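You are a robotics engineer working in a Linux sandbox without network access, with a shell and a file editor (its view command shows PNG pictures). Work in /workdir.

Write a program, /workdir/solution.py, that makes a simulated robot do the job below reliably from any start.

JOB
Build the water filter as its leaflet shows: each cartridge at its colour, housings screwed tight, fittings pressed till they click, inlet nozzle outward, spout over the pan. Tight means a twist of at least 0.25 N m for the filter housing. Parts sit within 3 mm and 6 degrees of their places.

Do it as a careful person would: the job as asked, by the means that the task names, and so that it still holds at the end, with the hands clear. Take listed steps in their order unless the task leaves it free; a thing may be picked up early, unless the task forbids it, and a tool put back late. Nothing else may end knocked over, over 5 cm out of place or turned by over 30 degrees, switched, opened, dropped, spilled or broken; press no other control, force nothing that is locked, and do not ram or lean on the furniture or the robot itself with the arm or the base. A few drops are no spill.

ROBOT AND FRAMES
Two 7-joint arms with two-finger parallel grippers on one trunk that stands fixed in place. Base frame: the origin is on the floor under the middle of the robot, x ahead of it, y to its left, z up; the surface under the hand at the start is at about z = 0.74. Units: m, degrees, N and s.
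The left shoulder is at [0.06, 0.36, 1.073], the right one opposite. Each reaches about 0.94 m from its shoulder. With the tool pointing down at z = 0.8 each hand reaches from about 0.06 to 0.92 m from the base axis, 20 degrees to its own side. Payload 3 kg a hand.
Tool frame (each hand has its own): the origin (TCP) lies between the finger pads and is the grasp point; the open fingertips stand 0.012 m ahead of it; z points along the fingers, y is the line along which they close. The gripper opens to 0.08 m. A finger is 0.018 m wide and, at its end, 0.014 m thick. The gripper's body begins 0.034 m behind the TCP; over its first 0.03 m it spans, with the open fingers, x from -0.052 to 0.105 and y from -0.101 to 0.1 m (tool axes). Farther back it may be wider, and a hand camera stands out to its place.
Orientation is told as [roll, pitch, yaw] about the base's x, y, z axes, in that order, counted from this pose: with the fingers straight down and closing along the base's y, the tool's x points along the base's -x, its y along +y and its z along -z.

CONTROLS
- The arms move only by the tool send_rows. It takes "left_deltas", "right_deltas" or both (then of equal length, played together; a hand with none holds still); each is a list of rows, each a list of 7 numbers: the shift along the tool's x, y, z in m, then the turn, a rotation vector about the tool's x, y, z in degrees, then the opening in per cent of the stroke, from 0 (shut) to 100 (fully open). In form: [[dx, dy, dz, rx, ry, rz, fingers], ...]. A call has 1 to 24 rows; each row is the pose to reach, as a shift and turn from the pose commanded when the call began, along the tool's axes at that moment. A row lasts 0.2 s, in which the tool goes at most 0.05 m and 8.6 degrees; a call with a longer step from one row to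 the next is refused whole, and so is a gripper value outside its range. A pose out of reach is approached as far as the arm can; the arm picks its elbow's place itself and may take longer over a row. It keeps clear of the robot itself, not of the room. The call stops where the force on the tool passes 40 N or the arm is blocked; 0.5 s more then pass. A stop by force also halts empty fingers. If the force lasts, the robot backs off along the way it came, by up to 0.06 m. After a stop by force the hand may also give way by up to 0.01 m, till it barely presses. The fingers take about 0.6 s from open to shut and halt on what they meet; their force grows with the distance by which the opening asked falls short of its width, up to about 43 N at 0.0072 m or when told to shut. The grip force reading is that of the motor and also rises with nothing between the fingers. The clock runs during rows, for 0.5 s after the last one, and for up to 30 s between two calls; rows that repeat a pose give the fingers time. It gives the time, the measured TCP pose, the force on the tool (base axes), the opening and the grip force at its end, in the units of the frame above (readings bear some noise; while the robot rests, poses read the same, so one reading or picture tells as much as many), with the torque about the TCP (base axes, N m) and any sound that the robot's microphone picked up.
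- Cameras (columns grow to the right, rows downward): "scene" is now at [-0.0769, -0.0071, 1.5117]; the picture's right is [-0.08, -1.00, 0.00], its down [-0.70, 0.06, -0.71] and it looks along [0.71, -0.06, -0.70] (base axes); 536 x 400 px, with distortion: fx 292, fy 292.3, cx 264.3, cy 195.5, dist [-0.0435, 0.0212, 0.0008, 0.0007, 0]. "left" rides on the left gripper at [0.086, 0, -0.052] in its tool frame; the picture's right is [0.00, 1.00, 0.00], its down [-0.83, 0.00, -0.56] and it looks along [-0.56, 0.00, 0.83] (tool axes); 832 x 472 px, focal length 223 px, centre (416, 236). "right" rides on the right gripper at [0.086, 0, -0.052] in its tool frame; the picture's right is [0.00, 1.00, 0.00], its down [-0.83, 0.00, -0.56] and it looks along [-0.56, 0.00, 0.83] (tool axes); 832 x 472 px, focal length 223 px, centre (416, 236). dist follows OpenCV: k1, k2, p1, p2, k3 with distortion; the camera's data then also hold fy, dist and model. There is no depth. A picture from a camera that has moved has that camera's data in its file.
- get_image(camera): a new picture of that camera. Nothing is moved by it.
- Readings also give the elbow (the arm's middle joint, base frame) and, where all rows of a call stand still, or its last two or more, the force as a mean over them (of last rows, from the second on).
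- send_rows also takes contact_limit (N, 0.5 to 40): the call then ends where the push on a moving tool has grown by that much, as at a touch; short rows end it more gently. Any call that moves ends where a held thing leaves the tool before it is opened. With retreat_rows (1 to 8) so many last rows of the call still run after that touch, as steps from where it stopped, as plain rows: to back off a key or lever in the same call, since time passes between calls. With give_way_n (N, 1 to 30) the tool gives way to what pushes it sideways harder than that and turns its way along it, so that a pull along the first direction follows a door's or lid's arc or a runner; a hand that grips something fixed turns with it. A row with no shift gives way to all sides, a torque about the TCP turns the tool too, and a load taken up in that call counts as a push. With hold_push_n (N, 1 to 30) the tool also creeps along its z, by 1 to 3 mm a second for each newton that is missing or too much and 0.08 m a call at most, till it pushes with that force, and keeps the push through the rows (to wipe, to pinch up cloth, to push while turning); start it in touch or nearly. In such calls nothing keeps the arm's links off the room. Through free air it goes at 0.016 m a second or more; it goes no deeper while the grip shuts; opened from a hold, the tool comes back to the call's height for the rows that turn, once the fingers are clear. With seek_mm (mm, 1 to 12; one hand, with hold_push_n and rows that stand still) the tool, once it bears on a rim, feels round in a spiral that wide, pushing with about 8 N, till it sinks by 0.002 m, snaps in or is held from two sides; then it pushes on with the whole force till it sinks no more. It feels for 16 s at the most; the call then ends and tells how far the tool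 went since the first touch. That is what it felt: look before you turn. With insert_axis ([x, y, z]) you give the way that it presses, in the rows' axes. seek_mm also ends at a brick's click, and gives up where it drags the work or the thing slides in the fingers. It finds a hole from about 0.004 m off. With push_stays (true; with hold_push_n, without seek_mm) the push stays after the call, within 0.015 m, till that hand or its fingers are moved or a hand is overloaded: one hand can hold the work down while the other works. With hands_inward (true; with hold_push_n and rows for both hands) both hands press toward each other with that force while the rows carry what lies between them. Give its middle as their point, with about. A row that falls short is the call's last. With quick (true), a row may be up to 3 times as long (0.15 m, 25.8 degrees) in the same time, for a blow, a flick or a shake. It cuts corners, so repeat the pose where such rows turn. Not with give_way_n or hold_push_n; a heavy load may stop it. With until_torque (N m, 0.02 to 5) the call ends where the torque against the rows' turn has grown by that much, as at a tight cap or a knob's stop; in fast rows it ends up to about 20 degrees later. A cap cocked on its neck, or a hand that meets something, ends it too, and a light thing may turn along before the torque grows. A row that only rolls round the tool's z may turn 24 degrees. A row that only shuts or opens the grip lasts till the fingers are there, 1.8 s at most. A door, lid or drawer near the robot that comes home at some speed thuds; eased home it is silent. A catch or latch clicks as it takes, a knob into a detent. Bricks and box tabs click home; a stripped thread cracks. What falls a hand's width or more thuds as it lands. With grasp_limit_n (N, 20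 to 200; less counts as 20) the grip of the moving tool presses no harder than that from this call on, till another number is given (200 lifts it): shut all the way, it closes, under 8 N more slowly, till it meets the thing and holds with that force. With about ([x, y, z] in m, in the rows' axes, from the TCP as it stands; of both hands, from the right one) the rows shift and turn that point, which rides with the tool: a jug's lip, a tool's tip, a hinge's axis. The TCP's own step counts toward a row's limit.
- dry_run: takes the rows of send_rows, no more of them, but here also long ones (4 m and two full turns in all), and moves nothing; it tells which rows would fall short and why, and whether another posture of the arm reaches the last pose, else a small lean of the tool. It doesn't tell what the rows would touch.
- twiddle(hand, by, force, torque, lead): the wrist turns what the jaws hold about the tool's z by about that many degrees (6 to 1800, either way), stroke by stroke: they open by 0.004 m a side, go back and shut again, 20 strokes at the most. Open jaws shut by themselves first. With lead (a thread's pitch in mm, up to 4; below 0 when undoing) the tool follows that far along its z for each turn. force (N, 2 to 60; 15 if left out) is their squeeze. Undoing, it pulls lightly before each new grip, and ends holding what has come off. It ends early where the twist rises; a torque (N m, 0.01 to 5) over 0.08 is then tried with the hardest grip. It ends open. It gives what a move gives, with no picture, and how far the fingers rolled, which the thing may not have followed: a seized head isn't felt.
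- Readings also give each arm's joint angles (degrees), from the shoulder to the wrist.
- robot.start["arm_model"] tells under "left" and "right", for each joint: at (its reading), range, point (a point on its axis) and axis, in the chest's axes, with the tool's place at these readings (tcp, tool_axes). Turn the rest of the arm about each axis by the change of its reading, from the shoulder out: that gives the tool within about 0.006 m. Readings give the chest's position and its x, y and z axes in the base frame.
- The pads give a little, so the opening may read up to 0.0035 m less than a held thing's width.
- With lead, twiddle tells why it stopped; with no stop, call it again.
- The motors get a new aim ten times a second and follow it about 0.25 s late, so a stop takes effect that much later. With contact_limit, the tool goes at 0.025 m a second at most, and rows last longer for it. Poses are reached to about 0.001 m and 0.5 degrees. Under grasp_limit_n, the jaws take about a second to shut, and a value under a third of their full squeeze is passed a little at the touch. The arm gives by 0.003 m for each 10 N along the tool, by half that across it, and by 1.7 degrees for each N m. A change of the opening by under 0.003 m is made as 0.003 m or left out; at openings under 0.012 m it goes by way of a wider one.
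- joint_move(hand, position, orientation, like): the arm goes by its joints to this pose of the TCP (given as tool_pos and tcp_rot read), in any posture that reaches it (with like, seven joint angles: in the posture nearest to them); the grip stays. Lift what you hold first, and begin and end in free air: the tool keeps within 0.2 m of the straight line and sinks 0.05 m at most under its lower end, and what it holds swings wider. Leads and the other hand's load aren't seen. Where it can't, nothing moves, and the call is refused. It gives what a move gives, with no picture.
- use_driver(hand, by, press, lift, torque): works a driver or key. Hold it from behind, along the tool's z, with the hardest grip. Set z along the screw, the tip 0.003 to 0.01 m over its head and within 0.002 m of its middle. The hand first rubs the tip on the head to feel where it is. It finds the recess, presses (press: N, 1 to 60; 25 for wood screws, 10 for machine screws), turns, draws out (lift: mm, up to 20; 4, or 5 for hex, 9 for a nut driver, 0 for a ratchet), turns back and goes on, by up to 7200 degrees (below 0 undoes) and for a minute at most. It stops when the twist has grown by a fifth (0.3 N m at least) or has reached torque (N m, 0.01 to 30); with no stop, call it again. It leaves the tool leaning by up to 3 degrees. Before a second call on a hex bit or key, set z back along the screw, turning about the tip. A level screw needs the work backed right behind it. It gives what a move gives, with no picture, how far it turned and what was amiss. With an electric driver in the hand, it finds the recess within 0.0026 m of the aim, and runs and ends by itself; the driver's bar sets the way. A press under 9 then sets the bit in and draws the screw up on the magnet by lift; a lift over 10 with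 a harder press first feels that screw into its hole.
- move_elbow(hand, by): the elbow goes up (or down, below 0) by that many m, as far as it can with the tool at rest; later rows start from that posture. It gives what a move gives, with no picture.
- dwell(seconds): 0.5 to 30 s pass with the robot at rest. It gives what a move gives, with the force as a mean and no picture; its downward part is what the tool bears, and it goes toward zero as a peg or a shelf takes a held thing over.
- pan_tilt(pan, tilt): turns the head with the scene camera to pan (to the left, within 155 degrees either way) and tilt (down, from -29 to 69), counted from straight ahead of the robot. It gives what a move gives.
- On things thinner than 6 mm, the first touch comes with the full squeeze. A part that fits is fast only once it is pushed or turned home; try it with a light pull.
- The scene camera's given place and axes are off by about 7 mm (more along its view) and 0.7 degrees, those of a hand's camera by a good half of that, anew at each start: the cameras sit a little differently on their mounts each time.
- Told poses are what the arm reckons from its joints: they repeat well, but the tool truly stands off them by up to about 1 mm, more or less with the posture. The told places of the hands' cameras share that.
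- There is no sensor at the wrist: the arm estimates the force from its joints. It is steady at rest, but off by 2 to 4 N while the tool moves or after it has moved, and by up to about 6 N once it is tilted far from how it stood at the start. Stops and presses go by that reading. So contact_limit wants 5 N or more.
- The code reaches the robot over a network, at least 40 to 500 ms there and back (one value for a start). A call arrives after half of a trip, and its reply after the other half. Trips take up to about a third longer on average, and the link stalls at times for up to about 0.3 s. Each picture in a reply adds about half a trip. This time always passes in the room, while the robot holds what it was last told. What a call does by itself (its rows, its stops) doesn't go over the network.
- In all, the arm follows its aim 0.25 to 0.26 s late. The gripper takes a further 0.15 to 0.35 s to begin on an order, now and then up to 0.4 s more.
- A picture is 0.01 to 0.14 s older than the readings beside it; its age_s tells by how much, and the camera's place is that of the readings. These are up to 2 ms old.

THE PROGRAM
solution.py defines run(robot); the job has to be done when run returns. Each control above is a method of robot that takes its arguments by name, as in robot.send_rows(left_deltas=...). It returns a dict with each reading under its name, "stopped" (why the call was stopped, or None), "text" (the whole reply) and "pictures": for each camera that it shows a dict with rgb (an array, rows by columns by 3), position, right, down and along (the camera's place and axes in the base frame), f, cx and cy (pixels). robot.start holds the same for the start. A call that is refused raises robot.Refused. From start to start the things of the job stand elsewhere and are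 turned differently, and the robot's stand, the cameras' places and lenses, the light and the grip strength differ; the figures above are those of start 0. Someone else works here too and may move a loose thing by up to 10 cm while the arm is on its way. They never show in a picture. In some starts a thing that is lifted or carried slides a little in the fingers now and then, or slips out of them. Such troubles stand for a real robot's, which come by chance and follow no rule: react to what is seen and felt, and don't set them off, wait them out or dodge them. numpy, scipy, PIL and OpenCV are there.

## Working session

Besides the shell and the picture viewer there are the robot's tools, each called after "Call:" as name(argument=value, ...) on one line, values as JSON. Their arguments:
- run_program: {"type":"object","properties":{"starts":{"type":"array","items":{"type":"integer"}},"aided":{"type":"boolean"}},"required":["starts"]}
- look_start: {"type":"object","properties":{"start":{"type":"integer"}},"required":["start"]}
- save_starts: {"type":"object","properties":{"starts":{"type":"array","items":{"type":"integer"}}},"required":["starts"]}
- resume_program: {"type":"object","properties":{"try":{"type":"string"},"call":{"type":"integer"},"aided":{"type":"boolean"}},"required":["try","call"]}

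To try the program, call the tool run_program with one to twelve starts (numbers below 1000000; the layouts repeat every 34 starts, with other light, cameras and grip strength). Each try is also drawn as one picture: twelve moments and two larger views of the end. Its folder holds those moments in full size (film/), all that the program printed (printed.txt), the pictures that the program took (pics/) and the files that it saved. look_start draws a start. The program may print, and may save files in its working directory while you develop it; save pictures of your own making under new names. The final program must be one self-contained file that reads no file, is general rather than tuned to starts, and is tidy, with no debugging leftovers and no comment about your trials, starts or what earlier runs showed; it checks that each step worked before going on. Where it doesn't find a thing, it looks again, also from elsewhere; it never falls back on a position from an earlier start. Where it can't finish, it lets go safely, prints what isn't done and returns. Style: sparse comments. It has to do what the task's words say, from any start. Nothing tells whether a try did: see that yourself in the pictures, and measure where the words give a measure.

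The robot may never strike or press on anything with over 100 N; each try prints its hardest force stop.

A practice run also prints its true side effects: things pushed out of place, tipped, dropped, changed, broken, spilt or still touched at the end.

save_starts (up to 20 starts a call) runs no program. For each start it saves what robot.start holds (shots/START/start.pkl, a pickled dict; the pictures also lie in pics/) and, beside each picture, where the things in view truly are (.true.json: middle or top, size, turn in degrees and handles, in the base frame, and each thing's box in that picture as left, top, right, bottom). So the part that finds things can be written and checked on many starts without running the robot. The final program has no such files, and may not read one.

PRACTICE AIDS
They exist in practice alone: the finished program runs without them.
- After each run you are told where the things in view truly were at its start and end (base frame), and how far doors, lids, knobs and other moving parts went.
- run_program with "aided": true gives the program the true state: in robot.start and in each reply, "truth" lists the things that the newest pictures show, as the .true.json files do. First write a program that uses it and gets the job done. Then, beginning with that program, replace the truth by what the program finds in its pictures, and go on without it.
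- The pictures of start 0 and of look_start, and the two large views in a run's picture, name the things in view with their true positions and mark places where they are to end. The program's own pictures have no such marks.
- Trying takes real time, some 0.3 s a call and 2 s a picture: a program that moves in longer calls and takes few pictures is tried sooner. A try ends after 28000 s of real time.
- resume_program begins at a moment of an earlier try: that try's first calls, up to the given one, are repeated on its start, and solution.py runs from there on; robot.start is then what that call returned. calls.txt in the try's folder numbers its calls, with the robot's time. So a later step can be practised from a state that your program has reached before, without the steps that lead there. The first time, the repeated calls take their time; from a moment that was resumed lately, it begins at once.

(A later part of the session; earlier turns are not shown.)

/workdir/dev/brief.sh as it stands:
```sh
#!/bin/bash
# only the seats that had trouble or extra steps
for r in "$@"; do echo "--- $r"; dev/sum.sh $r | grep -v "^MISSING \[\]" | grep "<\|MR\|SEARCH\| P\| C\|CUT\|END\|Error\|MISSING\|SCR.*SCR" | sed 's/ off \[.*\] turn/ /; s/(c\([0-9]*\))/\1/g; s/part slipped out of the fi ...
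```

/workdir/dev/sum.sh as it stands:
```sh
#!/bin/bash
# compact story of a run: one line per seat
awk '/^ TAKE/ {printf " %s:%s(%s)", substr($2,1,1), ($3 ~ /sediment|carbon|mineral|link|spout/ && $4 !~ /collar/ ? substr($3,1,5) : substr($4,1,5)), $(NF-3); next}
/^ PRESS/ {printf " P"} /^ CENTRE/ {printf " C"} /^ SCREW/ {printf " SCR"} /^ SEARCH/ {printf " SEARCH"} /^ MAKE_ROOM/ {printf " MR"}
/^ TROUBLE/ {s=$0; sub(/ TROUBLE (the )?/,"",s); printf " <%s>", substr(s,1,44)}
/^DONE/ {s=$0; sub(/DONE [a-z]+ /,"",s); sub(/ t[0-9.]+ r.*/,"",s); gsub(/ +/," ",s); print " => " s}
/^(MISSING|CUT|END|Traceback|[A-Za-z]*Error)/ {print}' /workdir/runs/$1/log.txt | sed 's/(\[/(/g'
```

Call:
run_program(starts=[102,104,107,109,111,113,115,116,121,122])

```text
start 102: the program ran to its end; ended at 2394 s after 1184 calls; force stops 0; side effects: none; picture: runs/033_start102/film.png
truly, at the start (base frame, m): sealing ring middle [0.633, 0.235, 0.76], turned -90.0 degrees; sediment cartridge middle [0.695, 0.223, 0.796], turned -84.0 degrees; sealing ring middle [0.633, 0.145, 0.76], turned -90.0 degrees; carbon cartridge middle [0.694, 0.144, 0.796], turned 2.0 degrees; sealing ring middle [0.728, -0.47, 0.76], turned -90.0 degrees; mineral cartridge middle [0.685, 0.294, 0.796], turned -90.0 degrees; inlet sieve middle [0.677, -0.45, 0.762], turned -178.0 degrees; drip pan middle [0.604, -0.427, 0.758], turned 17.0 degrees; drip grid middle [0.53, -0.246, 0.752], turned -112.0 degrees; spout collar middle [0.813, -0.435, 0.762], turned -90.0 degrees; filter housing middle [0.767, 0.296, 0.776], turned 18.0 degrees; filter housing middle [0.85, 0.171, 0.775], turned 0.0 degrees; filter housing middle [0.815, 0.084, 0.809], turned -90.0 degrees; link tube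 middle [0.845, -0.186, 0.756], turned -69.0 degrees; link tube middle [0.864, -0.242, 0.752], turned 165.0 degrees; inlet elbow middle [0.861, -0.386, 0.762], turned 30.0 degrees
truly, at the end (base frame, m): sediment cartridge middle [0.72, 0.019, 0.838], turned -74.0 degrees; sealing ring middle [0.72, -0.066, 0.781], turned -118.0 degrees; carbon cartridge middle [0.719, -0.066, 0.838], turned -24.0 degrees; mineral cartridge middle [0.719, -0.15, 0.838], turned -81.0 degrees; drip pan middle [0.64, -0.239, 0.788], turned 90.0 degrees; drip grid middle [0.64, -0.239, 0.795], turned -91.0 degrees; spout collar middle [0.724, -0.24, 0.783], turned 87.0 degrees; filter housing middle [0.72, -0.065, 0.843], turned 25.0 degrees; filter housing middle [0.719, -0.15, 0.843], turned 17.0 degrees; filter housing middle [0.72, 0.02, 0.843], turned 84.0 degrees; link tube middle [0.63, -0.013, 0.798], turned 90.0 degrees; link tube middle [0.63, -0.079, 0.798], turned 90.0 degrees; inlet elbow middle [0.631, 0.054, 0.799], turned -90.0 degrees; flush stopper middle [0.629, -0.129, 0.795], turned -147.0 degrees; tap knob middle [0.629, -0.171, 0.811], turned -62.0 degrees; filter spout middle [0.683, -0.241, 0.86], turned -89.0 degrees

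start 104: the program ran to its end; ended at 2069 s after 1125 calls; force stops 0; side effects: none; picture: runs/033_start104/film.png
truly, at the start (base frame, m): sealing ring middle [0.583, 0.335, 0.76], turned -90.0 degrees; sediment cartridge middle [0.702, 0.284, 0.796], turned -152.0 degrees; sealing ring middle [0.583, 0.245, 0.76], turned -90.0 degrees; carbon cartridge middle [0.699, 0.22, 0.796], turned 44.0 degrees; sealing ring middle [0.678, -0.37, 0.76], turned -90.0 degrees; mineral cartridge middle [0.668, 0.36, 0.796], turned -90.0 degrees; inlet sieve middle [0.802, -0.405, 0.762], turned -179.0 degrees; drip pan middle [0.577, -0.283, 0.758], turned 116.0 degrees; drip grid middle [0.556, -0.374, 0.761], turned 26.0 degrees; spout collar middle [0.763, -0.335, 0.762], turned -90.0 degrees; filter housing middle [0.782, 0.371, 0.775], turned 0.0 degrees; filter housing middle [0.765, 0.272, 0.809], turned -90.0 degrees; filter housing middle [0.789, 0.166, 0.775], turned 0.0 degrees; link tube middle [0.811, 0.024, 0.753], turned -166.0 degrees; link tube middle [0.837, 0.071, 0.747], turned -159.0 degrees; inlet elbow middle [0.716, -0.282, 0.76], turned -17.0 degrees
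truly, at the end (base frame, m): sealing ring middle [0.668, 0.121, 0.781], turned -119.0 degrees; sediment cartridge middle [0.668, 0.121, 0.838], turned 180.0 degrees; sealing ring middle [0.668, 0.036, 0.781], turned -88.0 degrees; carbon cartridge middle [0.668, 0.036, 0.838], turned 25.0 degrees; mineral cartridge middle [0.668, -0.049, 0.838], turned -128.0 degrees; drip pan middle [0.59, -0.139, 0.788], turned 90.0 degrees; drip grid middle [0.59, -0.139, 0.795], turned 90.0 degrees; spout collar middle [0.673, -0.139, 0.783], turned -101.0 degrees; filter housing middle [0.669, -0.049, 0.843], turned 45.0 degrees; filter housing middle [0.668, 0.121, 0.843], turned 57.0 degrees; filter housing middle [0.668, 0.036, 0.843], turned 138.0 degrees; link tube middle [0.578, 0.088, 0.798], turned 90.0 degrees; link tube middle [0.578, 0.022, 0.798], turned 90.0 degrees; inlet elbow middle [0.578, 0.155, 0.799], turned -90.0 degrees; flush stopper middle [0.579, -0.028, 0.795], turned -146.0 degrees; tap knob middle [0.579, -0.07, 0.811], turned 109.0 degrees

start 107: the program ran to its end; ended at 1933 s after 1034 calls; force stops 1, the hardest at 40 N; side effects: none; picture: runs/033_start107/film.png
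truly, at the start (base frame, m): sealing ring middle [0.583, 0.285, 0.76], turned -90.0 degrees; sediment cartridge middle [0.668, 0.242, 0.796], turned -90.0 degrees; sealing ring middle [0.583, 0.195, 0.76], turned -90.0 degrees; carbon cartridge middle [0.653, 0.191, 0.796], turned -144.0 degrees; sealing ring middle [0.678, -0.42, 0.76], turned -90.0 degrees; mineral cartridge middle [0.668, 0.31, 0.796], turned -90.0 degrees; inlet sieve middle [0.82, -0.412, 0.753], turned 40.0 degrees; drip pan middle [0.565, -0.298, 0.758], turned -169.0 degrees; drip grid middle [0.478, -0.385, 0.752], turned -160.0 degrees; spout collar middle [0.763, -0.385, 0.762], turned -90.0 degrees; filter housing middle [0.838, 0.343, 0.767], turned 13.0 degrees; filter housing middle [0.769, 0.234, 0.775], turned 0.0 degrees; filter housing middle [0.798, 0.149, 0.775], turned 0.0 degrees; link tube middle [0.82, 0.073, 0.752], turned 176.0 degrees; link tube middle [0.819, -0.048, 0.752], turned -58.0 degrees; inlet elbow middle [0.779, -0.456, 0.76], turned -13.0 degrees
truly, at the end (base frame, m): sealing ring middle [0.67, 0.07, 0.781], turned -93.0 degrees; sediment cartridge middle [0.669, 0.07, 0.838], turned -107.0 degrees; sealing ring middle [0.669, -0.015, 0.781], turned -92.0 degrees; carbon cartridge middle [0.669, -0.015, 0.838], turned -152.0 degrees; sealing ring middle [0.668, -0.099, 0.781], turned -90.0 degrees; mineral cartridge middle [0.668, -0.1, 0.838], turned -126.0 degrees; drip pan middle [0.589, -0.189, 0.788], turned -90.0 degrees; drip grid middle [0.59, -0.189, 0.795], turned -90.0 degrees; spout collar middle [0.673, -0.19, 0.783], turned 90.0 degrees; filter housing middle [0.669, -0.015, 0.843], turned 109.0 degrees; filter housing middle [0.669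, -0.1, 0.843], turned 9.0 degrees; filter housing middle [0.669, 0.07, 0.843], turned -119.0 degrees; link tube middle [0.579, -0.029, 0.798], turned 90.0 degrees; link tube middle [0.579, 0.037, 0.798], turned 90.0 degrees; inlet elbow middle [0.579, 0.104, 0.799], turned -90.0 degrees; flush stopper middle [0.579, -0.079, 0.795], turned -126.0 degrees

start 109: the program ran to its end; ended at 2661 s after 1497 calls; force stops 1, the hardest at 42 N; side effects: none; picture: runs/033_start109/film.png
truly, at the start (base frame, m): sealing ring middle [0.583, 0.435, 0.76], turned -90.0 degrees; sediment cartridge middle [0.66, 0.403, 0.796], turned 153.0 degrees; sealing ring middle [0.583, 0.345, 0.76], turned -90.0 degrees; carbon cartridge middle [0.664, 0.305, 0.796], turned -19.0 degrees; sealing ring middle [0.678, -0.27, 0.76], turned -90.0 degrees; mineral cartridge middle [0.649, 0.477, 0.796], turned 11.0 degrees; inlet sieve middle [0.774, -0.2, 0.762], turned -80.0 degrees; drip pan middle [0.507, -0.213, 0.754], turned 14.0 degrees; drip grid middle [0.459, -0.075, 0.752], turned -148.0 degrees; spout collar middle [0.763, -0.235, 0.762], turned -90.0 degrees; filter housing middle [0.831, 0.477, 0.767], turned -3.0 degrees; filter housing middle [0.765, 0.372, 0.809], turned -90.0 degrees; filter housing middle [0.802, 0.289, 0.776], turned 0.0 degrees; link tube middle [0.739, 0.241, 0.756], turned 149.0 degrees; link tube middle [0.738, 0.005, 0.756], turned -98.0 degrees; inlet elbow middle [0.628, -0.135, 0.76], turned 149.0 degrees
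truly, at the end (base frame, m): sealing ring middle [0.67, 0.136, 0.781], turned -118.0 degrees; sediment cartridge middle [0.669, 0.22, 0.838], turned 147.0 degrees; carbon cartridge middle [0.669, 0.135, 0.838], turned -32.0 degrees; sealing ring middle [0.67, 0.051, 0.781], turned -48.0 degrees; mineral cartridge middle [0.669, 0.05, 0.838], turned -32.0 degrees; drip pan middle [0.591, -0.039, 0.788], turned 90.0 degrees; drip grid middle [0.592, -0.039, 0.795], turned -90.0 degrees; spout collar middle [0.674, -0.039, 0.783], turned -150.0 degrees; filter housing middle [0.67, 0.136, 0.843], turned 67.0 degrees; filter housing middle [0.67, 0.221, 0.843], turned 66.0 degrees; filter housing middle [0.67, 0.051, 0.843], turned 57.0 degrees; link tube middle [0.58, 0.122, 0.798], turned 90.0 degrees; link tube middle [0.58, 0.188, 0.798], turned 90.0 degrees; inlet elbow middle [0.579, 0.254, 0.799], turned -89.0 degrees; flush stopper middle [0.58, 0.072, 0.795], turned 176.0 degrees; tap knob middle [0.58, 0.03, 0.811], turned 85.0 degrees

start 111: the program ran to its end; ended at 2290 s after 1122 calls; force stops 0; side effects: none; picture: runs/033_start111/film.png
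truly, at the start (base frame, m): sealing ring middle [0.583, 0.335, 0.76], turned -90.0 degrees; sediment cartridge middle [0.668, 0.292, 0.796], turned -90.0 degrees; sealing ring middle [0.583, 0.245, 0.76], turned -90.0 degrees; carbon cartridge middle [0.668, 0.224, 0.796], turned -90.0 degrees; sealing ring middle [0.678, -0.37, 0.76], turned -90.0 degrees; mineral cartridge middle [0.58, 0.394, 0.796], turned 1.0 degrees; inlet sieve middle [0.691, -0.261, 0.762], turned 117.0 degrees; drip pan middle [0.602, -0.293, 0.758], turned 96.0 degrees; drip grid middle [0.507, -0.343, 0.757], turned 37.0 degrees; spout collar middle [0.763, -0.335, 0.762], turned -90.0 degrees; filter housing middle [0.781, 0.374, 0.776], turned 37.0 degrees; filter housing middle [0.78, 0.286, 0.775], turned 0.0 degrees; filter housing middle [0.765, 0.184, 0.809], turned -90.0 degrees; link tube middle [0.823, -0.095, 0.752], turned -21.0 degrees; link tube middle [0.754, -0.091, 0.756], turned 40.0 degrees; inlet elbow middle [0.825, -0.273, 0.755], turned 92.0 degrees
truly, at the end (base frame, m): sediment cartridge middle [0.668, 0.12, 0.838], turned -104.0 degrees; carbon cartridge middle [0.668, 0.035, 0.838], turned -101.0 degrees; sealing ring middle [0.668, 0.035, 0.781], turned -28.0 degrees; mineral cartridge middle [0.667, -0.05, 0.838], turned -35.0 degrees; drip pan middle [0.589, -0.138, 0.788], turned 90.0 degrees; drip grid middle [0.59, -0.139, 0.795], turned 90.0 degrees; spout collar middle [0.673, -0.139, 0.783], turned 90.0 degrees; filter housing middle [0.668, 0.036, 0.843], turned -28.0 degrees; filter housing middle [0.668, -0.049, 0.843], turned 21.0 degrees; filter housing middle [0.669, 0.121, 0.843], turned 83.0 degrees; link tube middle [0.578, 0.022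, 0.798], turned 90.0 degrees; link tube middle [0.578, 0.088, 0.798], turned 90.0 degrees; inlet elbow middle [0.579, 0.155, 0.799], turned -90.0 degrees; flush stopper middle [0.578, -0.028, 0.795], turned 178.0 degrees; tap knob middle [0.578, -0.07, 0.811], turned -80.0 degrees; filter spout middle [0.632, -0.14, 0.86], turned -89.0 degrees

start 113: the program ran to its end; ended at 2063 s after 1153 calls; force stops 0; side effects: none; picture: runs/033_start113/film.png
truly, at the start (base frame, m): sealing ring middle [0.583, 0.385, 0.76], turned -90.0 degrees; sediment cartridge middle [0.643, 0.351, 0.796], turned -180.0 degrees; sealing ring middle [0.583, 0.295, 0.76], turned -90.0 degrees; carbon cartridge middle [0.668, 0.29, 0.796], turned -27.0 degrees; sealing ring middle [0.678, -0.32, 0.76], turned -90.0 degrees; mineral cartridge middle [0.693, 0.405, 0.796], turned 164.0 degrees; inlet sieve middle [0.743, -0.388, 0.745], turned -180.0 degrees; drip pan middle [0.585, -0.298, 0.758], turned -66.0 degrees; drip grid middle [0.451, -0.212, 0.752], turned -171.0 degrees; spout collar middle [0.763, -0.285, 0.762], turned -90.0 degrees; filter housing middle [0.835, 0.429, 0.768], turned 10.0 degrees; filter housing middle [0.765, 0.322, 0.809], turned -90.0 degrees; filter housing middle [0.794, 0.245, 0.775], turned 0.0 degrees; link tube middle [0.82, 0.014, 0.752], turned 133.0 degrees; link tube middle [0.835, 0.12, 0.747], turned 3.0 degrees; inlet elbow middle [0.802, -0.234, 0.757], turned 154.0 degrees
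truly, at the end (base frame, m): sediment cartridge middle [0.668, 0.17, 0.838], turned 152.0 degrees; sealing ring middle [0.669, 0.085, 0.781], turned -91.0 degrees; carbon cartridge middle [0.669, 0.085, 0.838], turned -41.0 degrees; mineral cartridge middle [0.668, 0.0, 0.838], turned 106.0 degrees; drip pan middle [0.589, -0.089, 0.788], turned 90.0 degrees; drip grid middle [0.59, -0.09, 0.795], turned -90.0 degrees; spout collar middle [0.673, -0.089, 0.783], turned 157.0 degrees; filter housing middle [0.669, 0.0, 0.843], turned -59.0 degrees; filter housing middle [0.669, 0.17, 0.843], turned 65.0 degrees; filter housing middle [0.669, 0.085, 0.843], turned 6.0 degrees; link tube middle [0.579, 0.072, 0.798], turned 90.0 degrees; link tube middle [0.579, 0.138, 0.798], turned 90.0 degrees; inlet elbow middle [0.579, 0.204, 0.799], turned -89.0 degrees; flush stopper middle [0.579, 0.022, 0.795], turned -137.0 degrees; tap knob middle [0.578, -0.021, 0.811], turned -1.0 degrees; filter spout middle [0.633, -0.091, 0.86], turned -89.0 degrees

start 115: the program ran to its end; ended at 2102 s after 1053 calls; force stops 0; side effects: none; picture: runs/033_start115/film.png
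truly, at the start (base frame, m): sealing ring middle [0.583, 0.335, 0.76], turned -90.0 degrees; sediment cartridge middle [0.668, 0.292, 0.796], turned -90.0 degrees; sealing ring middle [0.583, 0.245, 0.76], turned -90.0 degrees; carbon cartridge middle [0.654, 0.219, 0.796], turned -7.0 degrees; sealing ring middle [0.678, -0.37, 0.76], turned -90.0 degrees; mineral cartridge middle [0.697, 0.347, 0.796], turned -110.0 degrees; inlet sieve middle [0.763, -0.291, 0.762], turned -22.0 degrees; drip pan middle [0.513, -0.295, 0.755], turned -137.0 degrees; drip grid middle [0.537, -0.389, 0.757], turned -32.0 degrees; spout collar middle [0.763, -0.335, 0.762], turned -90.0 degrees; filter housing middle [0.787, 0.36, 0.775], turned 0.0 degrees; filter housing middle [0.765, 0.272, 0.809], turned -90.0 degrees; filter housing middle [0.802, 0.154, 0.776], turned -41.0 degrees; link tube middle [0.74, 0.112, 0.756], turned 101.0 degrees; link tube middle [0.775, -0.082, 0.756], turned 3.0 degrees; inlet elbow middle [0.666, -0.302, 0.76], turned 156.0 degrees
truly, at the end (base frame, m): sealing ring middle [0.669, 0.12, 0.781], turned -120.0 degrees; sediment cartridge middle [0.668, 0.12, 0.838], turned -115.0 degrees; carbon cartridge middle [0.668, 0.035, 0.838], turned -24.0 degrees; mineral cartridge middle [0.667, -0.05, 0.838], turned -168.0 degrees; drip pan middle [0.589, -0.139, 0.788], turned -90.0 degrees; drip grid middle [0.59, -0.138, 0.795], turned -90.0 degrees; spout collar middle [0.672, -0.139, 0.783], turned -150.0 degrees; filter housing middle [0.668, 0.035, 0.843], turned -30.0 degrees; filter housing middle [0.669, 0.12, 0.843], turned 70.0 degrees; filter housing middle [0.668, -0.05, 0.843], turned 31.0 degrees; link tube middle [0.579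, 0.087, 0.798], turned 89.0 degrees; link tube middle [0.578, 0.021, 0.798], turned 90.0 degrees; inlet elbow middle [0.579, 0.154, 0.799], turned -90.0 degrees; flush stopper middle [0.578, -0.029, 0.795], turned -93.0 degrees; tap knob middle [0.578, -0.071, 0.811], turned 38.0 degrees; filter spout middle [0.632, -0.14, 0.86], turned -90.0 degrees

start 116: the program ran to its end; ended at 3001 s after 1254 calls; force stops 0; side effects: none; picture: runs/033_start116/film.png
truly, at the start (base frame, m): sealing ring middle [0.583, 0.285, 0.76], turned -90.0 degrees; sediment cartridge middle [0.701, 0.242, 0.796], turned -62.0 degrees; sealing ring middle [0.583, 0.195, 0.76], turned -90.0 degrees; carbon cartridge middle [0.681, 0.17, 0.796], turned 163.0 degrees; sealing ring middle [0.678, -0.42, 0.76], turned -90.0 degrees; mineral cartridge middle [0.717, 0.306, 0.796], turned -113.0 degrees; inlet sieve middle [0.819, -0.322, 0.753], turned 7.0 degrees; drip pan middle [0.512, -0.331, 0.754], turned 134.0 degrees; drip grid middle [0.477, -0.176, 0.752], turned -73.0 degrees; spout collar middle [0.763, -0.385, 0.762], turned -90.0 degrees; filter housing middle [0.788, 0.308, 0.776], turned 0.0 degrees; filter housing middle [0.79, 0.21, 0.775], turned 0.0 degrees; filter housing middle [0.765, 0.134, 0.809], turned -90.0 degrees; link tube middle [0.804, -0.066, 0.754], turned -155.0 degrees; link tube middle [0.822, -0.002, 0.752], turned -162.0 degrees; inlet elbow middle [0.623, -0.272, 0.76], turned 13.0 degrees
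truly, at the end (base frame, m): sediment cartridge middle [0.669, 0.07, 0.838], turned -67.0 degrees; carbon cartridge middle [0.668, -0.015, 0.838], turned 164.0 degrees; mineral cartridge middle [0.667, -0.1, 0.838], turned -137.0 degrees; drip pan middle [0.588, -0.189, 0.788], turned 90.0 degrees; drip grid middle [0.588, -0.189, 0.795], turned -90.0 degrees; spout collar middle [0.672, -0.19, 0.783], turned -60.0 degrees; filter housing middle [0.668, -0.015, 0.843], turned -107.0 degrees; filter housing middle [0.668, -0.1, 0.843], turned 3.0 degrees; filter housing middle [0.669, 0.07, 0.843], turned 94.0 degrees; link tube middle [0.578, -0.028, 0.798], turned 90.0 degrees; link tube middle [0.579, 0.038, 0.798], turned 90.0 degrees; inlet elbow middle [0.58, 0.104, 0.799], turned -92.0 degrees; flush stopper middle [0.578, -0.078, 0.795], turned -158.0 degrees; tap knob middle [0.578, -0.12, 0.811], turned -30.0 degrees; filter spout middle [0.632, -0.189, 0.86], turned -92.0 degrees

start 121: the program ran to its end; ended at 1997 s after 1073 calls; force stops 0; side effects: none; picture: runs/033_start121/film.png
truly, at the start (base frame, m): sealing ring middle [0.633, 0.335, 0.76], turned -90.0 degrees; sediment cartridge middle [0.718, 0.292, 0.796], turned -90.0 degrees; sealing ring middle [0.633, 0.245, 0.76], turned -90.0 degrees; carbon cartridge middle [0.718, 0.224, 0.796], turned -90.0 degrees; sealing ring middle [0.728, -0.37, 0.76], turned -90.0 degrees; mineral cartridge middle [0.762, 0.351, 0.796], turned -70.0 degrees; inlet sieve middle [0.809, -0.407, 0.762], turned -84.0 degrees; drip pan middle [0.523, -0.135, 0.749], turned 179.0 degrees; drip grid middle [0.618, -0.368, 0.761], turned -33.0 degrees; spout collar middle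 [0.813, -0.335, 0.762], turned -90.0 degrees; filter housing middle [0.847, 0.37, 0.776], turned -17.0 degrees; filter housing middle [0.862, 0.282, 0.775], turned 30.0 degrees; filter housing middle [0.88, 0.176, 0.772], turned -21.0 degrees; link tube middle [0.821, 0.105, 0.766], turned -90.0 degrees; link tube middle [0.848, 0.038, 0.756], turned -100.0 degrees; inlet elbow middle [0.869, -0.256, 0.754], turned -10.0 degrees
truly, at the end (base frame, m): sediment cartridge middle [0.72, 0.12, 0.838], turned -91.0 degrees; sealing ring middle [0.72, 0.035, 0.781], turned -86.0 degrees; carbon cartridge middle [0.719, 0.035, 0.838], turned -100.0 degrees; mineral cartridge middle [0.719, -0.05, 0.838], turned -95.0 degrees; drip pan middle [0.64, -0.139, 0.788], turned -90.0 degrees; drip grid middle [0.64, -0.139, 0.795], turned -90.0 degrees; spout collar middle [0.724, -0.139, 0.783], turned -150.0 degrees; filter housing middle [0.72, 0.035, 0.843], turned 35.0 degrees; filter housing middle [0.72, 0.12, 0.843], turned -108.0 degrees; filter housing middle [0.719, -0.05, 0.843], turned 107.0 degrees; link tube middle [0.63, 0.088, 0.798], turned -90.0 degrees; link tube middle [0.63, 0.022, 0.798], turned 90.0 degrees; inlet elbow middle [0.631, 0.155, 0.799], turned -91.0 degrees; flush stopper middle [0.63, -0.028, 0.795], turned -121.0 degrees; tap knob middle [0.629, -0.07, 0.811], turned -78.0 degrees; filter spout middle [0.683, -0.141, 0.86], turned -89.0 degrees

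start 122: the program ran to its end; ended at 1991 s after 1091 calls; force stops 0; side effects: none; picture: runs/033_start122/film.png
truly, at the start (base frame, m): sealing ring middle [0.583, 0.285, 0.76], turned -90.0 degrees; sediment cartridge middle [0.668, 0.242, 0.796], turned -90.0 degrees; sealing ring middle [0.583, 0.195, 0.76], turned -90.0 degrees; carbon cartridge middle [0.668, 0.174, 0.796], turned -90.0 degrees; sealing ring middle [0.678, -0.42, 0.76], turned -90.0 degrees; mineral cartridge middle [0.668, 0.31, 0.796], turned -90.0 degrees; inlet sieve middle [0.656, -0.363, 0.762], turned 141.0 degrees; drip pan middle [0.509, -0.337, 0.754], turned 114.0 degrees; drip grid middle [0.576, -0.455, 0.761], turned -144.0 degrees; spout collar middle [0.763, -0.385, 0.762], turned -90.0 degrees; filter housing middle [0.797, 0.304, 0.775], turned 0.0 degrees; filter housing middle [0.751, 0.216, 0.776], turned 108.0 degrees; filter housing middle [0.845, 0.088, 0.768], turned 0.0 degrees; link tube middle [0.743, 0.063, 0.756], turned 127.0 degrees; link tube middle [0.82, 0.0, 0.752], turned 23.0 degrees; inlet elbow middle [0.779, -0.444, 0.76], turned -163.0 degrees
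truly, at the end (base frame, m): sealing ring middle [0.668, 0.07, 0.781], turned -120.0 degrees; sediment cartridge middle [0.668, 0.07, 0.838], turned -95.0 degrees; sealing ring middle [0.668, -0.014, 0.781], turned -91.0 degrees; carbon cartridge middle [0.668, -0.015, 0.838], turned -116.0 degrees; sealing ring middle [0.668, -0.099, 0.781], turned -89.0 degrees; mineral cartridge middle [0.668, -0.1, 0.838], turned -120.0 degrees; drip pan middle [0.589, -0.189, 0.788], turned 90.0 degrees; drip grid middle [0.589, -0.189, 0.795], turned -90.0 degrees; spout collar middle [0.673, -0.19, 0.783], turned -60.0 degrees; filter housing middle [0.668, -0.015, 0.843], turned -20.0 degrees; filter housing middle [0.669, 0.07, 0.843], turned -121.0 degrees; filter housing middle [0.668, -0.1, 0.843], turned 171.0 degrees; link tube middle [0.578, -0.029, 0.798], turned 90.0 degrees; link tube middle [0.579, 0.037, 0.798], turned 90.0 degrees; inlet elbow middle [0.579, 0.104, 0.799], turned -90.0 degrees; flush stopper middle [0.578, -0.079, 0.795], turned -154.0 degrees
```

```bash
cd /workdir; W=700 dev/brief.sh runs/033_start*; grep BEARING runs/033_start*/log.txt | cut -c1-150; for d in runs/033_start*; do echo $d; cat $d/printed.txt | tail -3; done
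```

```text
--- runs/033_start102
--- runs/033_start104
--- runs/033_start107
--- runs/033_start109
--- runs/033_start111
--- runs/033_start113
--- runs/033_start115
--- runs/033_start116
--- runs/033_start121
--- runs/033_start122
runs/033_start102/log.txt:  BEARING v93 inlet elbow -0.3 (-49.8 149.8 800.1) tilt 0.1 q 0.73 e 0.63 f 0.93 s 1.6 lead 1.00
runs/033_start102/log.txt:  BEARING v186 spout 0.6 (45.3 -135.3 860.4) tilt 0.3 q 0.60 e 0.50 f 0.61 s 2.0 lead 1.00
runs/033_start104/log.txt:  BEARING v71 inlet elbow 0.1 (-49.8 149.7 800.0) tilt 0.1 q 0.60 e 0.50 f 0.95 s 1.6 lead 1.00
runs/033_start104/log.txt:  BEARING v183 spout -0.4 (45.2 -134.8 860.4) tilt 0.2 q 0.53 e 0.43 f 0.61 s 2.0 lead 1.00
runs/033_start107/log.txt:  BEARING v73 inlet elbow 1.0 (-50.0 150.0 799.8) tilt 0.2 q 0.73 e 0.63 f 0.92 s 1.5 lead 1.00
runs/033_start107/log.txt:  BEARING v166 spout 0.7 (45.1 -135.2 860.5) tilt 0.2 q 0.60 e 0.50 f 0.60 s 2.0 lead 1.00
runs/033_start109/log.txt:  BEARING v120 inlet elbow 0.4 (-50.0 150.0 800.0) tilt 0.0 q 0.75 e 0.65 f 0.80 s 1.6 lead 1.00
runs/033_start109/log.txt:  BEARING v222 spout -0.1 (45.5 -135.0 860.4) tilt 0.3 q 0.60 e 0.50 f 0.57 s 2.0 lead 1.00
runs/033_start111/log.txt:  BEARING v90 inlet elbow 0.8 (-49.9 149.9 799.7) tilt 0.1 q 0.62 e 0.52 f 0.95 s 1.7 lead 1.00
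runs/033_start111/log.txt:  BEARING v183 spout 1.0 (45.3 -134.7 860.5) tilt 0.4 q 0.63 e 0.53 f 0.59 s 2.0 lead 1.00
runs/033_start113/log.txt:  BEARING v78 inlet elbow 0.7 (-49.9 149.7 799.8) tilt 0.1 q 0.68 e 0.58 f 0.68 s 1.7 lead 1.00
runs/033_start113/log.txt:  BEARING v188 spout -0.2 (45.0 -135.3 860.0) tilt 0.3 q 0.56 e 0.46 f 0.49 s 2.4 lead 1.00
runs/033_start115/log.txt:  BEARING v74 inlet elbow 0.1 (-49.9 149.9 799.5) tilt 0.1 q 0.75 e 0.65 f 0.92 s 1.7 lead 1.00
runs/033_start115/log.txt:  BEARING v167 spout 0.6 (45.1 -135.0 860.3) tilt 0.2 q 0.60 e 0.50 f 0.60 s 2.0 lead 1.00
runs/033_start116/log.txt:  BEARING v85 inlet elbow -5.8 (-49.8 149.8 799.7) tilt 0.1 q 0.70 e 0.60 f 0.96 s 1.7 lead 1.00
runs/033_start116/log.txt:  BEARING v87 inlet elbow -1.7 (-49.4 149.2 799.8) tilt 0.1 q 0.67 e 0.57 f 0.92 s 1.7 lead 1.00
runs/033_start116/log.txt:  BEARING v193 spout -0.7 (45.0 -134.9 860.3) tilt 0.3 q 0.56 e 0.46 f 0.65 s 2.1 lead 1.00
runs/033_start121/log.txt:  BEARING v74 inlet elbow -0.4 (-49.9 149.7 799.9) tilt 0.2 q 0.69 e 0.59 f 0.91 s 2.0 lead 1.00
runs/033_start121/log.txt:  BEARING v167 spout 1.1 (45.2 -135.0 860.6) tilt 0.3 q 0.63 e 0.53 f 0.55 s 2.0 lead 1.00
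runs/033_start122/log.txt:  BEARING v68 inlet elbow 0.7 (-50.0 150.0 800.3) tilt 0.1 q 0.69 e 0.59 f 0.90 s 1.5 lead 1.00
runs/033_start122/log.txt:  BEARING v179 spout -0.1 (45.0 -135.5 860.4) tilt 0.2 q 0.53 e 0.43 f 0.60 s 2.4 lead 1.00
runs/033_start102
runs/033_start104
runs/033_start107
runs/033_start109
runs/033_start111
runs/033_start113
runs/033_start115
runs/033_start116
runs/033_start121
runs/033_start122awk: fatal: cannot open file `/workdir/runs/runs/033_start102/log.txt' for reading: No such file or directory
awk: fatal: cannot open file `/workdir/runs/runs/033_start104/log.txt' for reading: No such file or directory
awk: fatal: cannot open file `/workdir/runs/runs/033_start107/log.txt' for reading: No such file or directory
awk: fatal: cannot open file `/workdir/runs/runs/033_start109/log.txt' for reading: No such file or directory
awk: fatal: cannot open file `/workdir/runs/runs/033_start111/log.txt' for reading: No such file or directory
awk: fatal: cannot open file `/workdir/runs/runs/033_start113/log.txt' for reading: No such file or directory
awk: fatal: cannot open file `/workdir/runs/runs/033_start115/log.txt' for reading: No such file or directory
awk: fatal: cannot open file `/workdir/runs/runs/033_start116/log.txt' for reading: No such file or directory
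awk: fatal: cannot open file `/workdir/runs/runs/033_start121/log.txt' for reading: No such file or directory
awk: fatal: cannot open file `/workdir/runs/runs/033_start122/log.txt' for reading: No such file or directory
```

```bash
cd /workdir; W=900 dev/brief.sh 033_start{102,104,107,109,111,113,115,116,121,122}; ls runs/033_start102 | grep -v '^v[0-9]\|^ck'
```

```text
--- 033_start102
 f:stopp290 <slip> SEARCH f:stopp344 d:stopp376 => stopper  0.0 [c436
END [c1184 t2393.8 r3077 u625]
--- 033_start104
 MR s:housi104 f:link139 s:link172 d:link206 => tube  0.0 [c233
 d:stopp270 P => stopper  0.0 [c326
 d:colla466 <slip> SEARCH d:colla514 <stopped row 1> d:colla553 => collar  0.6 [c588
 d:ring740 P => ring  0.2 [c792
END [c1125 t2068.7 r2454 u437]
--- 033_start107
END [c1034 t1933.3 r2407 u430]
--- 033_start109
 f:stopp277 d:stopp307 P P d:stopp384 d:stopp493 <fingers have missed the flush stopper> d:stopp525 <there is no room for the fingers> d:stopp550 P P <flush stopper isn't where it was> SEARCH d:stopp665 => stopper  0.0 [c699
 d:valve699 P => valve  0.0 [c756
 d:ring1074 P => ring  0.2 [c1129
END [c1497 t2661.4 r2926 u482]
--- 033_start111
 MR s:housi244 s:stopp275 d:stopp312 => stopper  0.0 [c340
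 f:valve340 <there is no room for the fingers> f:valve368 <fingers have met something> f:valve397 d:valve429 => valve  0.0 [c461
END [c1122 t2289.7 r2577 u460]
--- 033_start113
 d:sieve201 <inlet sieve lies otherwise than it seemed> s:sieve225 d:sieve265 => sieve  5.6 [c300
 MR f:spout338 f:valve371 d:valve403 => valve  0.0 [c434
 f:colla510 d:colla545 <spout collar isn't where it was> SEARCH d:colla589 => collar  1.6 [c629
END [c1150 t2063.0 r2609 u500]
--- 033_start115
END [c1052 t2101.6 r2390 u422]
--- 033_start116
 f:link104 <fingers have missed the link tube> f:link143 s:link176 d:link211 => tube  0.0 [c242
 MR f:spout327 f:stopp361 d:stopp393 => stopper  0.0 [c425
 MR s:housi425 f:valve458 d:valve490 => valve  0.0 [c523
 d:ring705 P => ring  0.5 [c756
 d:housi1024 SCR SCR SCR SCR d:housi1118 <hous holds against a pull> SCR => housing  0.6 [c1151
END [c1254 t3001.1 r3222 u477]
--- 033_start121
 d:sieve169 <slip> SEARCH d:sieve218 => sieve  8.6 [c298
 f:valve332 d:valve367 <stopped row 2> => valve  0.0 [c400
END [c1073 t1996.5 r2294 u395]
--- 033_start122
 MR f:spout246 f:stopp281 d:stopp313 => stopper  0.0 [c349
 d:pan511 <drip pan isn't where it was> SEARCH d:pan565 => pan  0.5 [c603
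END [c1091 t1991.3 r2412 u451]
calls.txt
film
film.png
log.txt
pics
printed.txt
solution.py
```

View /workdir/runs/033_start109/film.png

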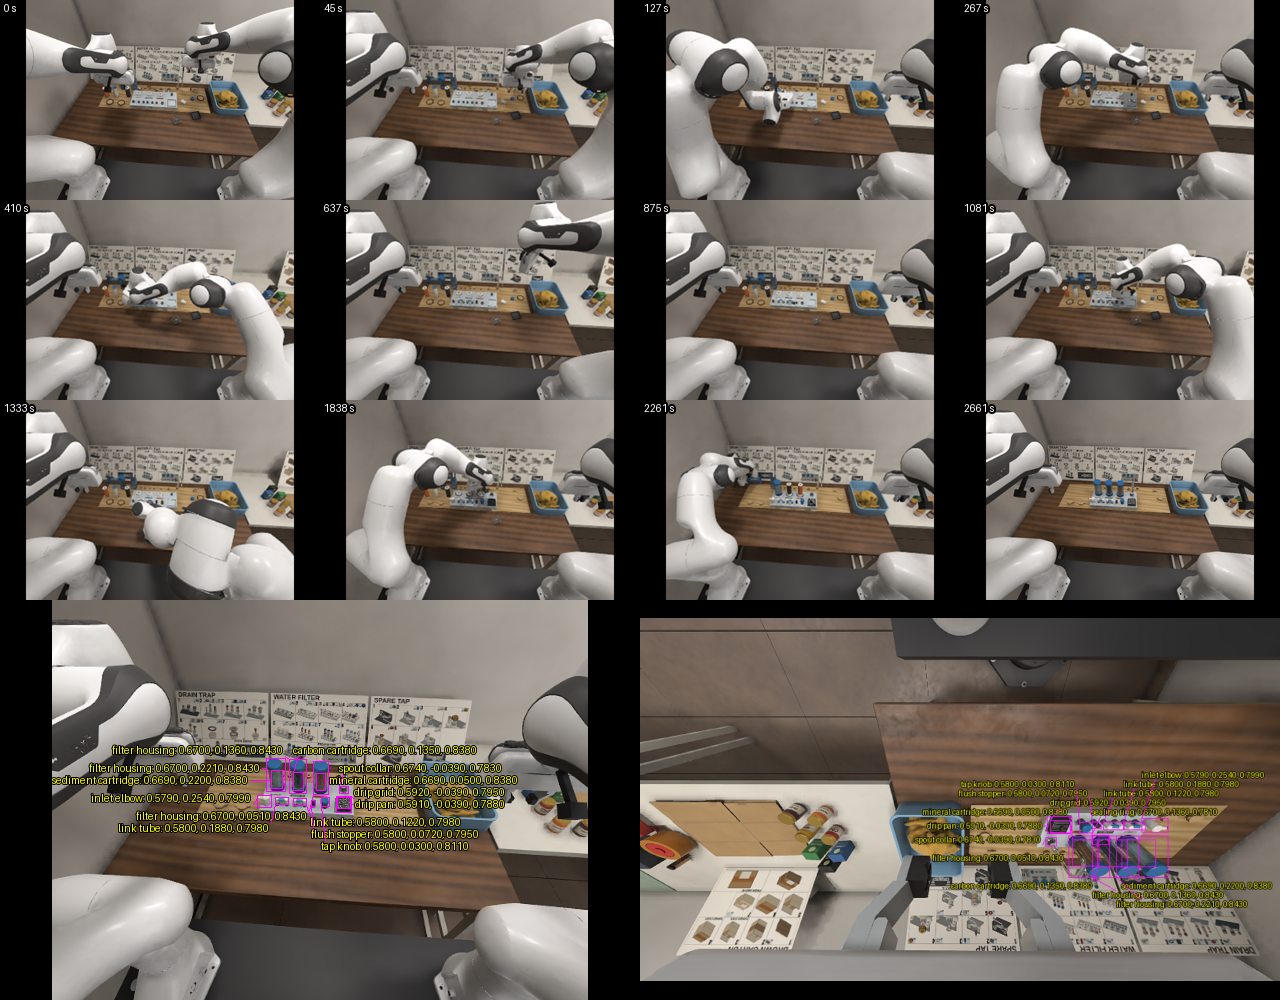

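```bash
cd /workdir; cat dev/lg.sh; W=170 dev/lg.sh 033_start109 2 270 700 | head -120
```

```text
#!/bin/bash
# lg.sh RUN level(0 top,1 skills,2 fits,3 details,4 calls) [from call] [to call]
awk -v L=${2:-1} -v A=${3:-0} -v B=${4:-99999} '{ if (match($0,/\[c[0-9]+ /)) c=substr($0,RSTART+2,RLENGTH-3)+0; else if (match($0,/^    c[0-9]+ /)) c=substr($0,6,RLENGTH-6)+0; match($0,/^ */); if (c>=A && c<=B && (RLENGTH<=L || (L>=2 && $0 ~ /! / && $0 !~ /touch/))) print }' /workdir/runs/$1/log.txt | cut -c1-${W:-260}
  LOCATE v[34, 35] inlet sieve (-51.0 148.1 790.0) -> (-49.8 150.5 792.0) tilt 2 turn 2.7 q 0.84 e 0.74 f 0.97 s 1.5 lead 1.00
== inlet sieve (-50.0 150.0 792.5) [c277 t449.5 r695 u121]
DONE inlet sieve off [ 0.2  0.5 -0.5] turn 2.3 [c277 t449.5 r695 u121]
== flush stopper (-50.0 -24.0 794.7) [c277 t449.5 r695 u121]
  plan direct flush stopper (106.7 -8.0 756.8) tilt 90  none 0.7s
  plan stand flush stopper (106.7 -8.0 756.8) tilt 90  none 0.9s
  plan fetch flush stopper (106.7 -8.0 756.8) tilt 90  1.3 l w25+16 lean 3 20.6s
 TAKE fetch flush stopper 9.3 l w25+16 lean 3 tcp (2.0 7.2 -0.0) [c277 t449.5 r718 u130]
  LOCATE v[36, 37] flush stopper (106.7 -8.0 756.8) -> (107.3 -7.7 756.8) tilt 90 turn 0.8 q 0.80 e 0.70 f 0.88 s 1.8 lead 0.97
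  INHAND v38 (-0.6 -0.0 7.1) d [-0.5  0.1 -0.7] r [ 0.1 -0.  -0. ] #0 q 0.93 e 0.83 f 0.84 s 1.1 lead 1.00
 SET_DOWN  [c294 t477.8 r733 u131]
  carried to (-160.0 -60.0 748.1) tilt 90 lean 3 [c298 t484.9 r740 u132]
  LOCATE v[39, 40] flush stopper (-160.0 -60.2 748.9) -> (-160.1 -58.3 747.8) tilt 90 turn 1.2 q 0.77 e 0.67 f 0.91 s 2.4 lead 0.96
== flush stopper (-50.0 -24.0 794.7) [c307 t496.4 r748 u133]
  plan direct flush stopper (-160.1 -58.3 747.8) tilt 90  4.5 l w16+16 lean 15 7.8s
 TAKE direct flush stopper 4.5 l w16+16 lean 15 tcp (3.4 7.2 9.9) [c307 t496.4 r756 u135]
  LOCATE v[41, 42] flush stopper (-160.1 -58.3 747.8) -> (-158.0 -58.0 747.8) tilt 90 turn 1.1 q 0.68 e 0.58 f 0.78 s 2.1 lead 0.61
  INHAND v43 (-7.7 0.0 10.7) d [-1.1  0.  -1.6] r [-0.   0.3 -0. ] #1 q 0.71 e 0.61 f 0.50 s 0.9 lead 1.00
 INSERT flush stopper [c325 t521.1 r772 u137]
  carried to (-50.0 -24.0 794.7) tilt 0 lean 75 [c329 t528.8 r778 u137]
  INHAND v44 (-8.8 0.0 9.1) d [-0.1  0.  -0.1] r [-0.   0.1 -0. ] #0 q 0.00 e 0.60 f -0.60 s 0.9 lead 1.00
    c337 548.2 l send_ {'contact_limit': 34} p=(-54.1 -27.9 803.2) F=[-4.0, 3.0, 3.0] gap=14.5 ! ['stopped in row 20 (left hand): the force on the tool passed its limit a
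    c338 549.8 l send_  p=(-54.2 -27.9 803.3) F=[0.0, 1.0, -3.0] gap=40.7 ! ['heard: snap']
  LOCATE v[45, 46] flush stopper (-48.8 -24.1 792.4) -> (-49.4 -24.2 795.2) tilt 4 turn 3.3 q 0.69 e 0.65 f 0.16 s 2.4 lead 0.90
== flush stopper (-50.0 -24.0 794.7) [c348 t561.8 r805 u139]
 PRESS flush stopper [c348 t561.8 r805 u139]
  LOCATE v[48, 49] flush stopper (-49.4 -24.2 795.2) -> (-49.6 -24.1 794.9) tilt 0 turn 4.0 q 0.71 e 0.61 f 0.45 s 2.4 lead 0.98
== flush stopper (-50.0 -24.0 794.7) [c366 t591.3 r830 u141]
 PRESS flush stopper [c366 t591.3 r830 u141]
  LOCATE v[51, 52] flush stopper (-49.6 -24.1 794.9) -> (-50.1 -23.9 794.7) tilt 4 turn 3.6 q 0.72 e 0.63 f 0.36 s 2.4 lead 0.82
== flush stopper (-50.0 -24.0 794.7) [c384 t619.1 r855 u142]
  plan direct flush stopper (-50.1 -23.9 794.7) tilt 4  0.8 r w16+16 lean 4 22.2s
 TAKE direct flush stopper 0.8 r w16+16 lean 4 tcp (0.0 0.0 11.7) [c384 t619.1 r878 u149]
  LOCATE v[53, 54] flush stopper (-50.1 -23.9 794.7) -> (-49.1 -24.6 795.3) tilt 5 turn 1.7 q 0.00 e 0.64 f -0.26 s 1.8 lead 0.54
    c400 649.9 r send_ {'contact_limit': 10} p=(-48.0 -24.8 815.3) F=[-1.0, 1.0, -1.0] gap=15.0 ! ['heard: pop']
  INHAND v55 (-0.1 -0.0 12.1) d [-2.9 -0.3  1.5] r [ 1.  -0.5  3.6] #18 q 0.78 e 0.68 f 0.87 s 1.1 lead 1.00
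 INSERT flush stopper [c404 t653.2 r898 u151]
  carried to (-50.0 -24.0 794.7) tilt 0 lean 2 [c405 t654.9 r900 u151]
  INHAND v56 (-3.0 -0.3 13.7) d [0.  0.  0.1] r [ 0. -0.  0.] #0 q 0.70 e 0.60 f 0.86 s 1.2 lead 1.00
  INHAND v57 (-3.0 -0.3 13.8) d [-0.5  0.3 -0.2] r [-1.4  2.4  0. ] #15 q 0.71 e 0.61 f 0.88 s 1.2 lead 1.00
  LOCATE v[58, 59] flush stopper (-54.2 -13.4 791.9) -> (-64.1 -1.8 788.3) tilt 90 turn 89.9 q 0.60 e 0.50 f 0.57 s 1.9 lead 0.26
== flush stopper (-50.0 -24.0 794.7) [c493 t818.1 r1023 u154]
  plan direct flush stopper (-64.1 -1.8 788.3) tilt 90  6.3 r w16+16 lean 40 9.5s
 TAKE direct flush stopper 6.3 r w16+16 lean 40 tcp (-1.1 -3.8 20.7) [c493 t818.1 r1033 u157]
  LOCATE v[60, 61] flush stopper (-64.1 -1.8 788.3) -> (-64.6 -2.3 792.9) tilt 92 turn 3.5 q 0.56 e 0.49 f 0.28 s 2.0 lead 0.19
 STUDY flush stopper [c510 t844.7 r1051 u158]
  LOCATE v[62, 63, 64, 65] flush stopper (-64.6 -2.3 792.9) -> (-55.5 -1.1 790.6) tilt 90 turn 21.3 q 0.53 e 0.43 f 0.59 s 3.5 lead 0.47
 TROUBLE the fingers have missed the flush stopper
 RECOVER flush stopper [c524 t863.2 r1072 u162]
== flush stopper (-50.0 -24.0 794.7) [c525 t866.3 r1073 u162]
  plan direct flush stopper (-55.5 -1.1 790.6) tilt 90  7.4 l w16+16 lean 61 14.3s
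 TAKE direct flush stopper 7.4 l w16+16 lean 61 tcp (-2.9 -9.6 11.7) [c525 t866.3 r1087 u166]
  LOCATE v[66, 67, 63, 64, 65] flush stopper (-55.5 -1.1 790.6) -> (-55.4 -1.0 788.0) tilt 94 turn 4.4 q 0.50 e 0.44 f 0.22 s 4.4 lead 0.66
 STUDY flush stopper [c536 t887.9 r1100 u168]
  LOCATE v[68, 69, 70, 71] flush stopper (-55.4 -1.0 788.0) -> (-56.3 -1.8 788.8) tilt 89 turn 9.6 q 0.56 e 0.46 f 0.42 s 4.2 lead 0.13
 TROUBLE there is no room for the fingers
 RECOVER flush stopper [c549 t904.3 r1117 u172]
== flush stopper (-50.0 -24.0 794.7) [c550 t907.3 r1118 u172]
  plan direct flush stopper (-56.3 -1.8 788.8) tilt 89  6.8 r w16+16 lean 51 10.5s
 TAKE direct flush stopper 6.8 r w16+16 lean 51 tcp (-5.3 -8.5 6.3) [c550 t907.3 r1128 u175]
  LOCATE v[72, 73, 69, 70, 71] flush stopper (-56.3 -1.8 788.8) -> (-56.3 -1.7 788.8) tilt 89 turn 0.3 q 0.49 e 0.43 f 0.23 s 4.9 lead 0.30
  INHAND v74 (-5.7 0.0 11.7) d [ 0.8 -0.   1.1] r [ 0.  0. -0.] #2 q 0.00 e 0.39 f -0.29 s 1.0 lead 1.00
 INSERT flush stopper [c571 t940.4 r1150 u178]
  carried to (-50.0 -24.0 794.7) tilt 0 lean 37 [c575 t949.0 r1155 u178]
  INHAND v75 (-4.9 -0.0 12.7) d [-0.  -0.1 -0. ] r [ 0. -0. -0.] #0 q 0.53 e 0.54 f -0.07 s 1.0 lead 1.00
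  LOCATE v[76, 77] flush stopper (-49.7 -23.7 792.9) -> (-48.8 -20.4 793.0) tilt 13 turn 12.7 q 0.58 e 0.51 f 0.30 s 1.6 lead 0.62
== flush stopper (-50.0 -24.0 794.7) [c592 t980.5 r1179 u180]
 PRESS flush stopper [c592 t980.5 r1179 u180]
  LOCATE v[79, 80] flush stopper (-48.8 -20.4 793.0) -> (-50.0 -22.4 794.5) tilt 3 turn 10.3 q 0.57 e 0.49 f 0.32 s 2.3 lead 0.69
== flush stopper (-50.0 -24.0 794.7) [c609 t1009.0 r1201 u182]
 PRESS flush stopper [c609 t1009.0 r1201 u182]
  LOCATE v[82, 83] flush stopper (-50.0 -22.4 794.5) -> LOST q 0.36 e 0.35 f 0.05 s 2.2 lead 0.08
 STUDY flush stopper [c627 t1038.4 r1226 u185]
  LOCATE v[83, 84, 85, 86] flush stopper (-50.0 -22.4 794.5) -> LOST q 0.39 e 0.35 f 0.15 s 5.0 lead 0.23
 TROUBLE the flush stopper isn't where it was
 RECOVER flush stopper [c641 t1059.1 r1246 u188]
== flush stopper (-50.0 -24.0 794.7) [c641 t1059.1 r1246 u188]
 SEARCH flush stopper [c641 t1059.1 r1246 u188]
  FOUND flush stopper (-51.2 -27.1 799.0) tilt 90 az 57 least 0.52 last q 0.55 e 0.53 f 0.09 s 3.9 lead 0.32
 STUDY flush stopper [c650 t1068.2 r1280 u196]
  LOCATE v[90, 91, 92, 93] flush stopper (-51.2 -27.1 799.0) -> (-51.7 -26.9 799.0) tilt 90 turn 1.7 q 0.62 e 0.55 f 0.31 s 4.9 lead 0.33
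  plan direct flush stopper (-51.7 -26.9 799.0) tilt 90  5.9 l w16+16 lean 21 30.8s
 TAKE direct flush stopper 5.9 l w16+16 lean 21 tcp (3.1 -7.4 9.9) [c665 t1092.3 r1333 u208]
  LOCATE v[94, 95, 91, 92, 93] flush stopper (-51.7 -26.9 799.0) -> (-51.7 -26.7 799.0) tilt 90 turn 0.6 q 0.62 e 0.57 f 0.22 s 5.9 lead 0.66
  INHAND v96 (-7.8 0.0 10.6) d [-0.7 -0.1 -1.1] r [-0.   0.1 -0. ] #1 q 0.71 e 0.61 f 0.80 s 0.9 lead 1.00
 INSERT flush stopper [c685 t1130.9 r1352 u209]
  carried to (-50.0 -24.0 794.7) tilt 0 lean 75 [c689 t1138.4 r1358 u210]
  INHAND v97 (-8.5 -0.1 9.5) d [0. 0. 0.] r [-0. -0. -0.] #0 q 0.00 e 0.61 f -0.45 s 0.9 lead 1.00
== flush stopper (-50.0 -24.0 794.7) [c699 t1157.6 r1371 u211]
DONE flush stopper off [0. 0. 0.] turn 0.0 [c699 t1157.6 r1371 u211]
== tap valve (-50.0 -66.0 797.5) [c699 t1157.6 r1371 u211]
  plan direct tap valve (163.0 59.7 758.7) tilt 89  6.3 l w18+6 lean 1 3.1s
 TAKE direct tap valve 6.3 l w18+6 lean 1 tcp (4.0 0.6 4.8) [c699 t1157.6 r1374 u212]
```

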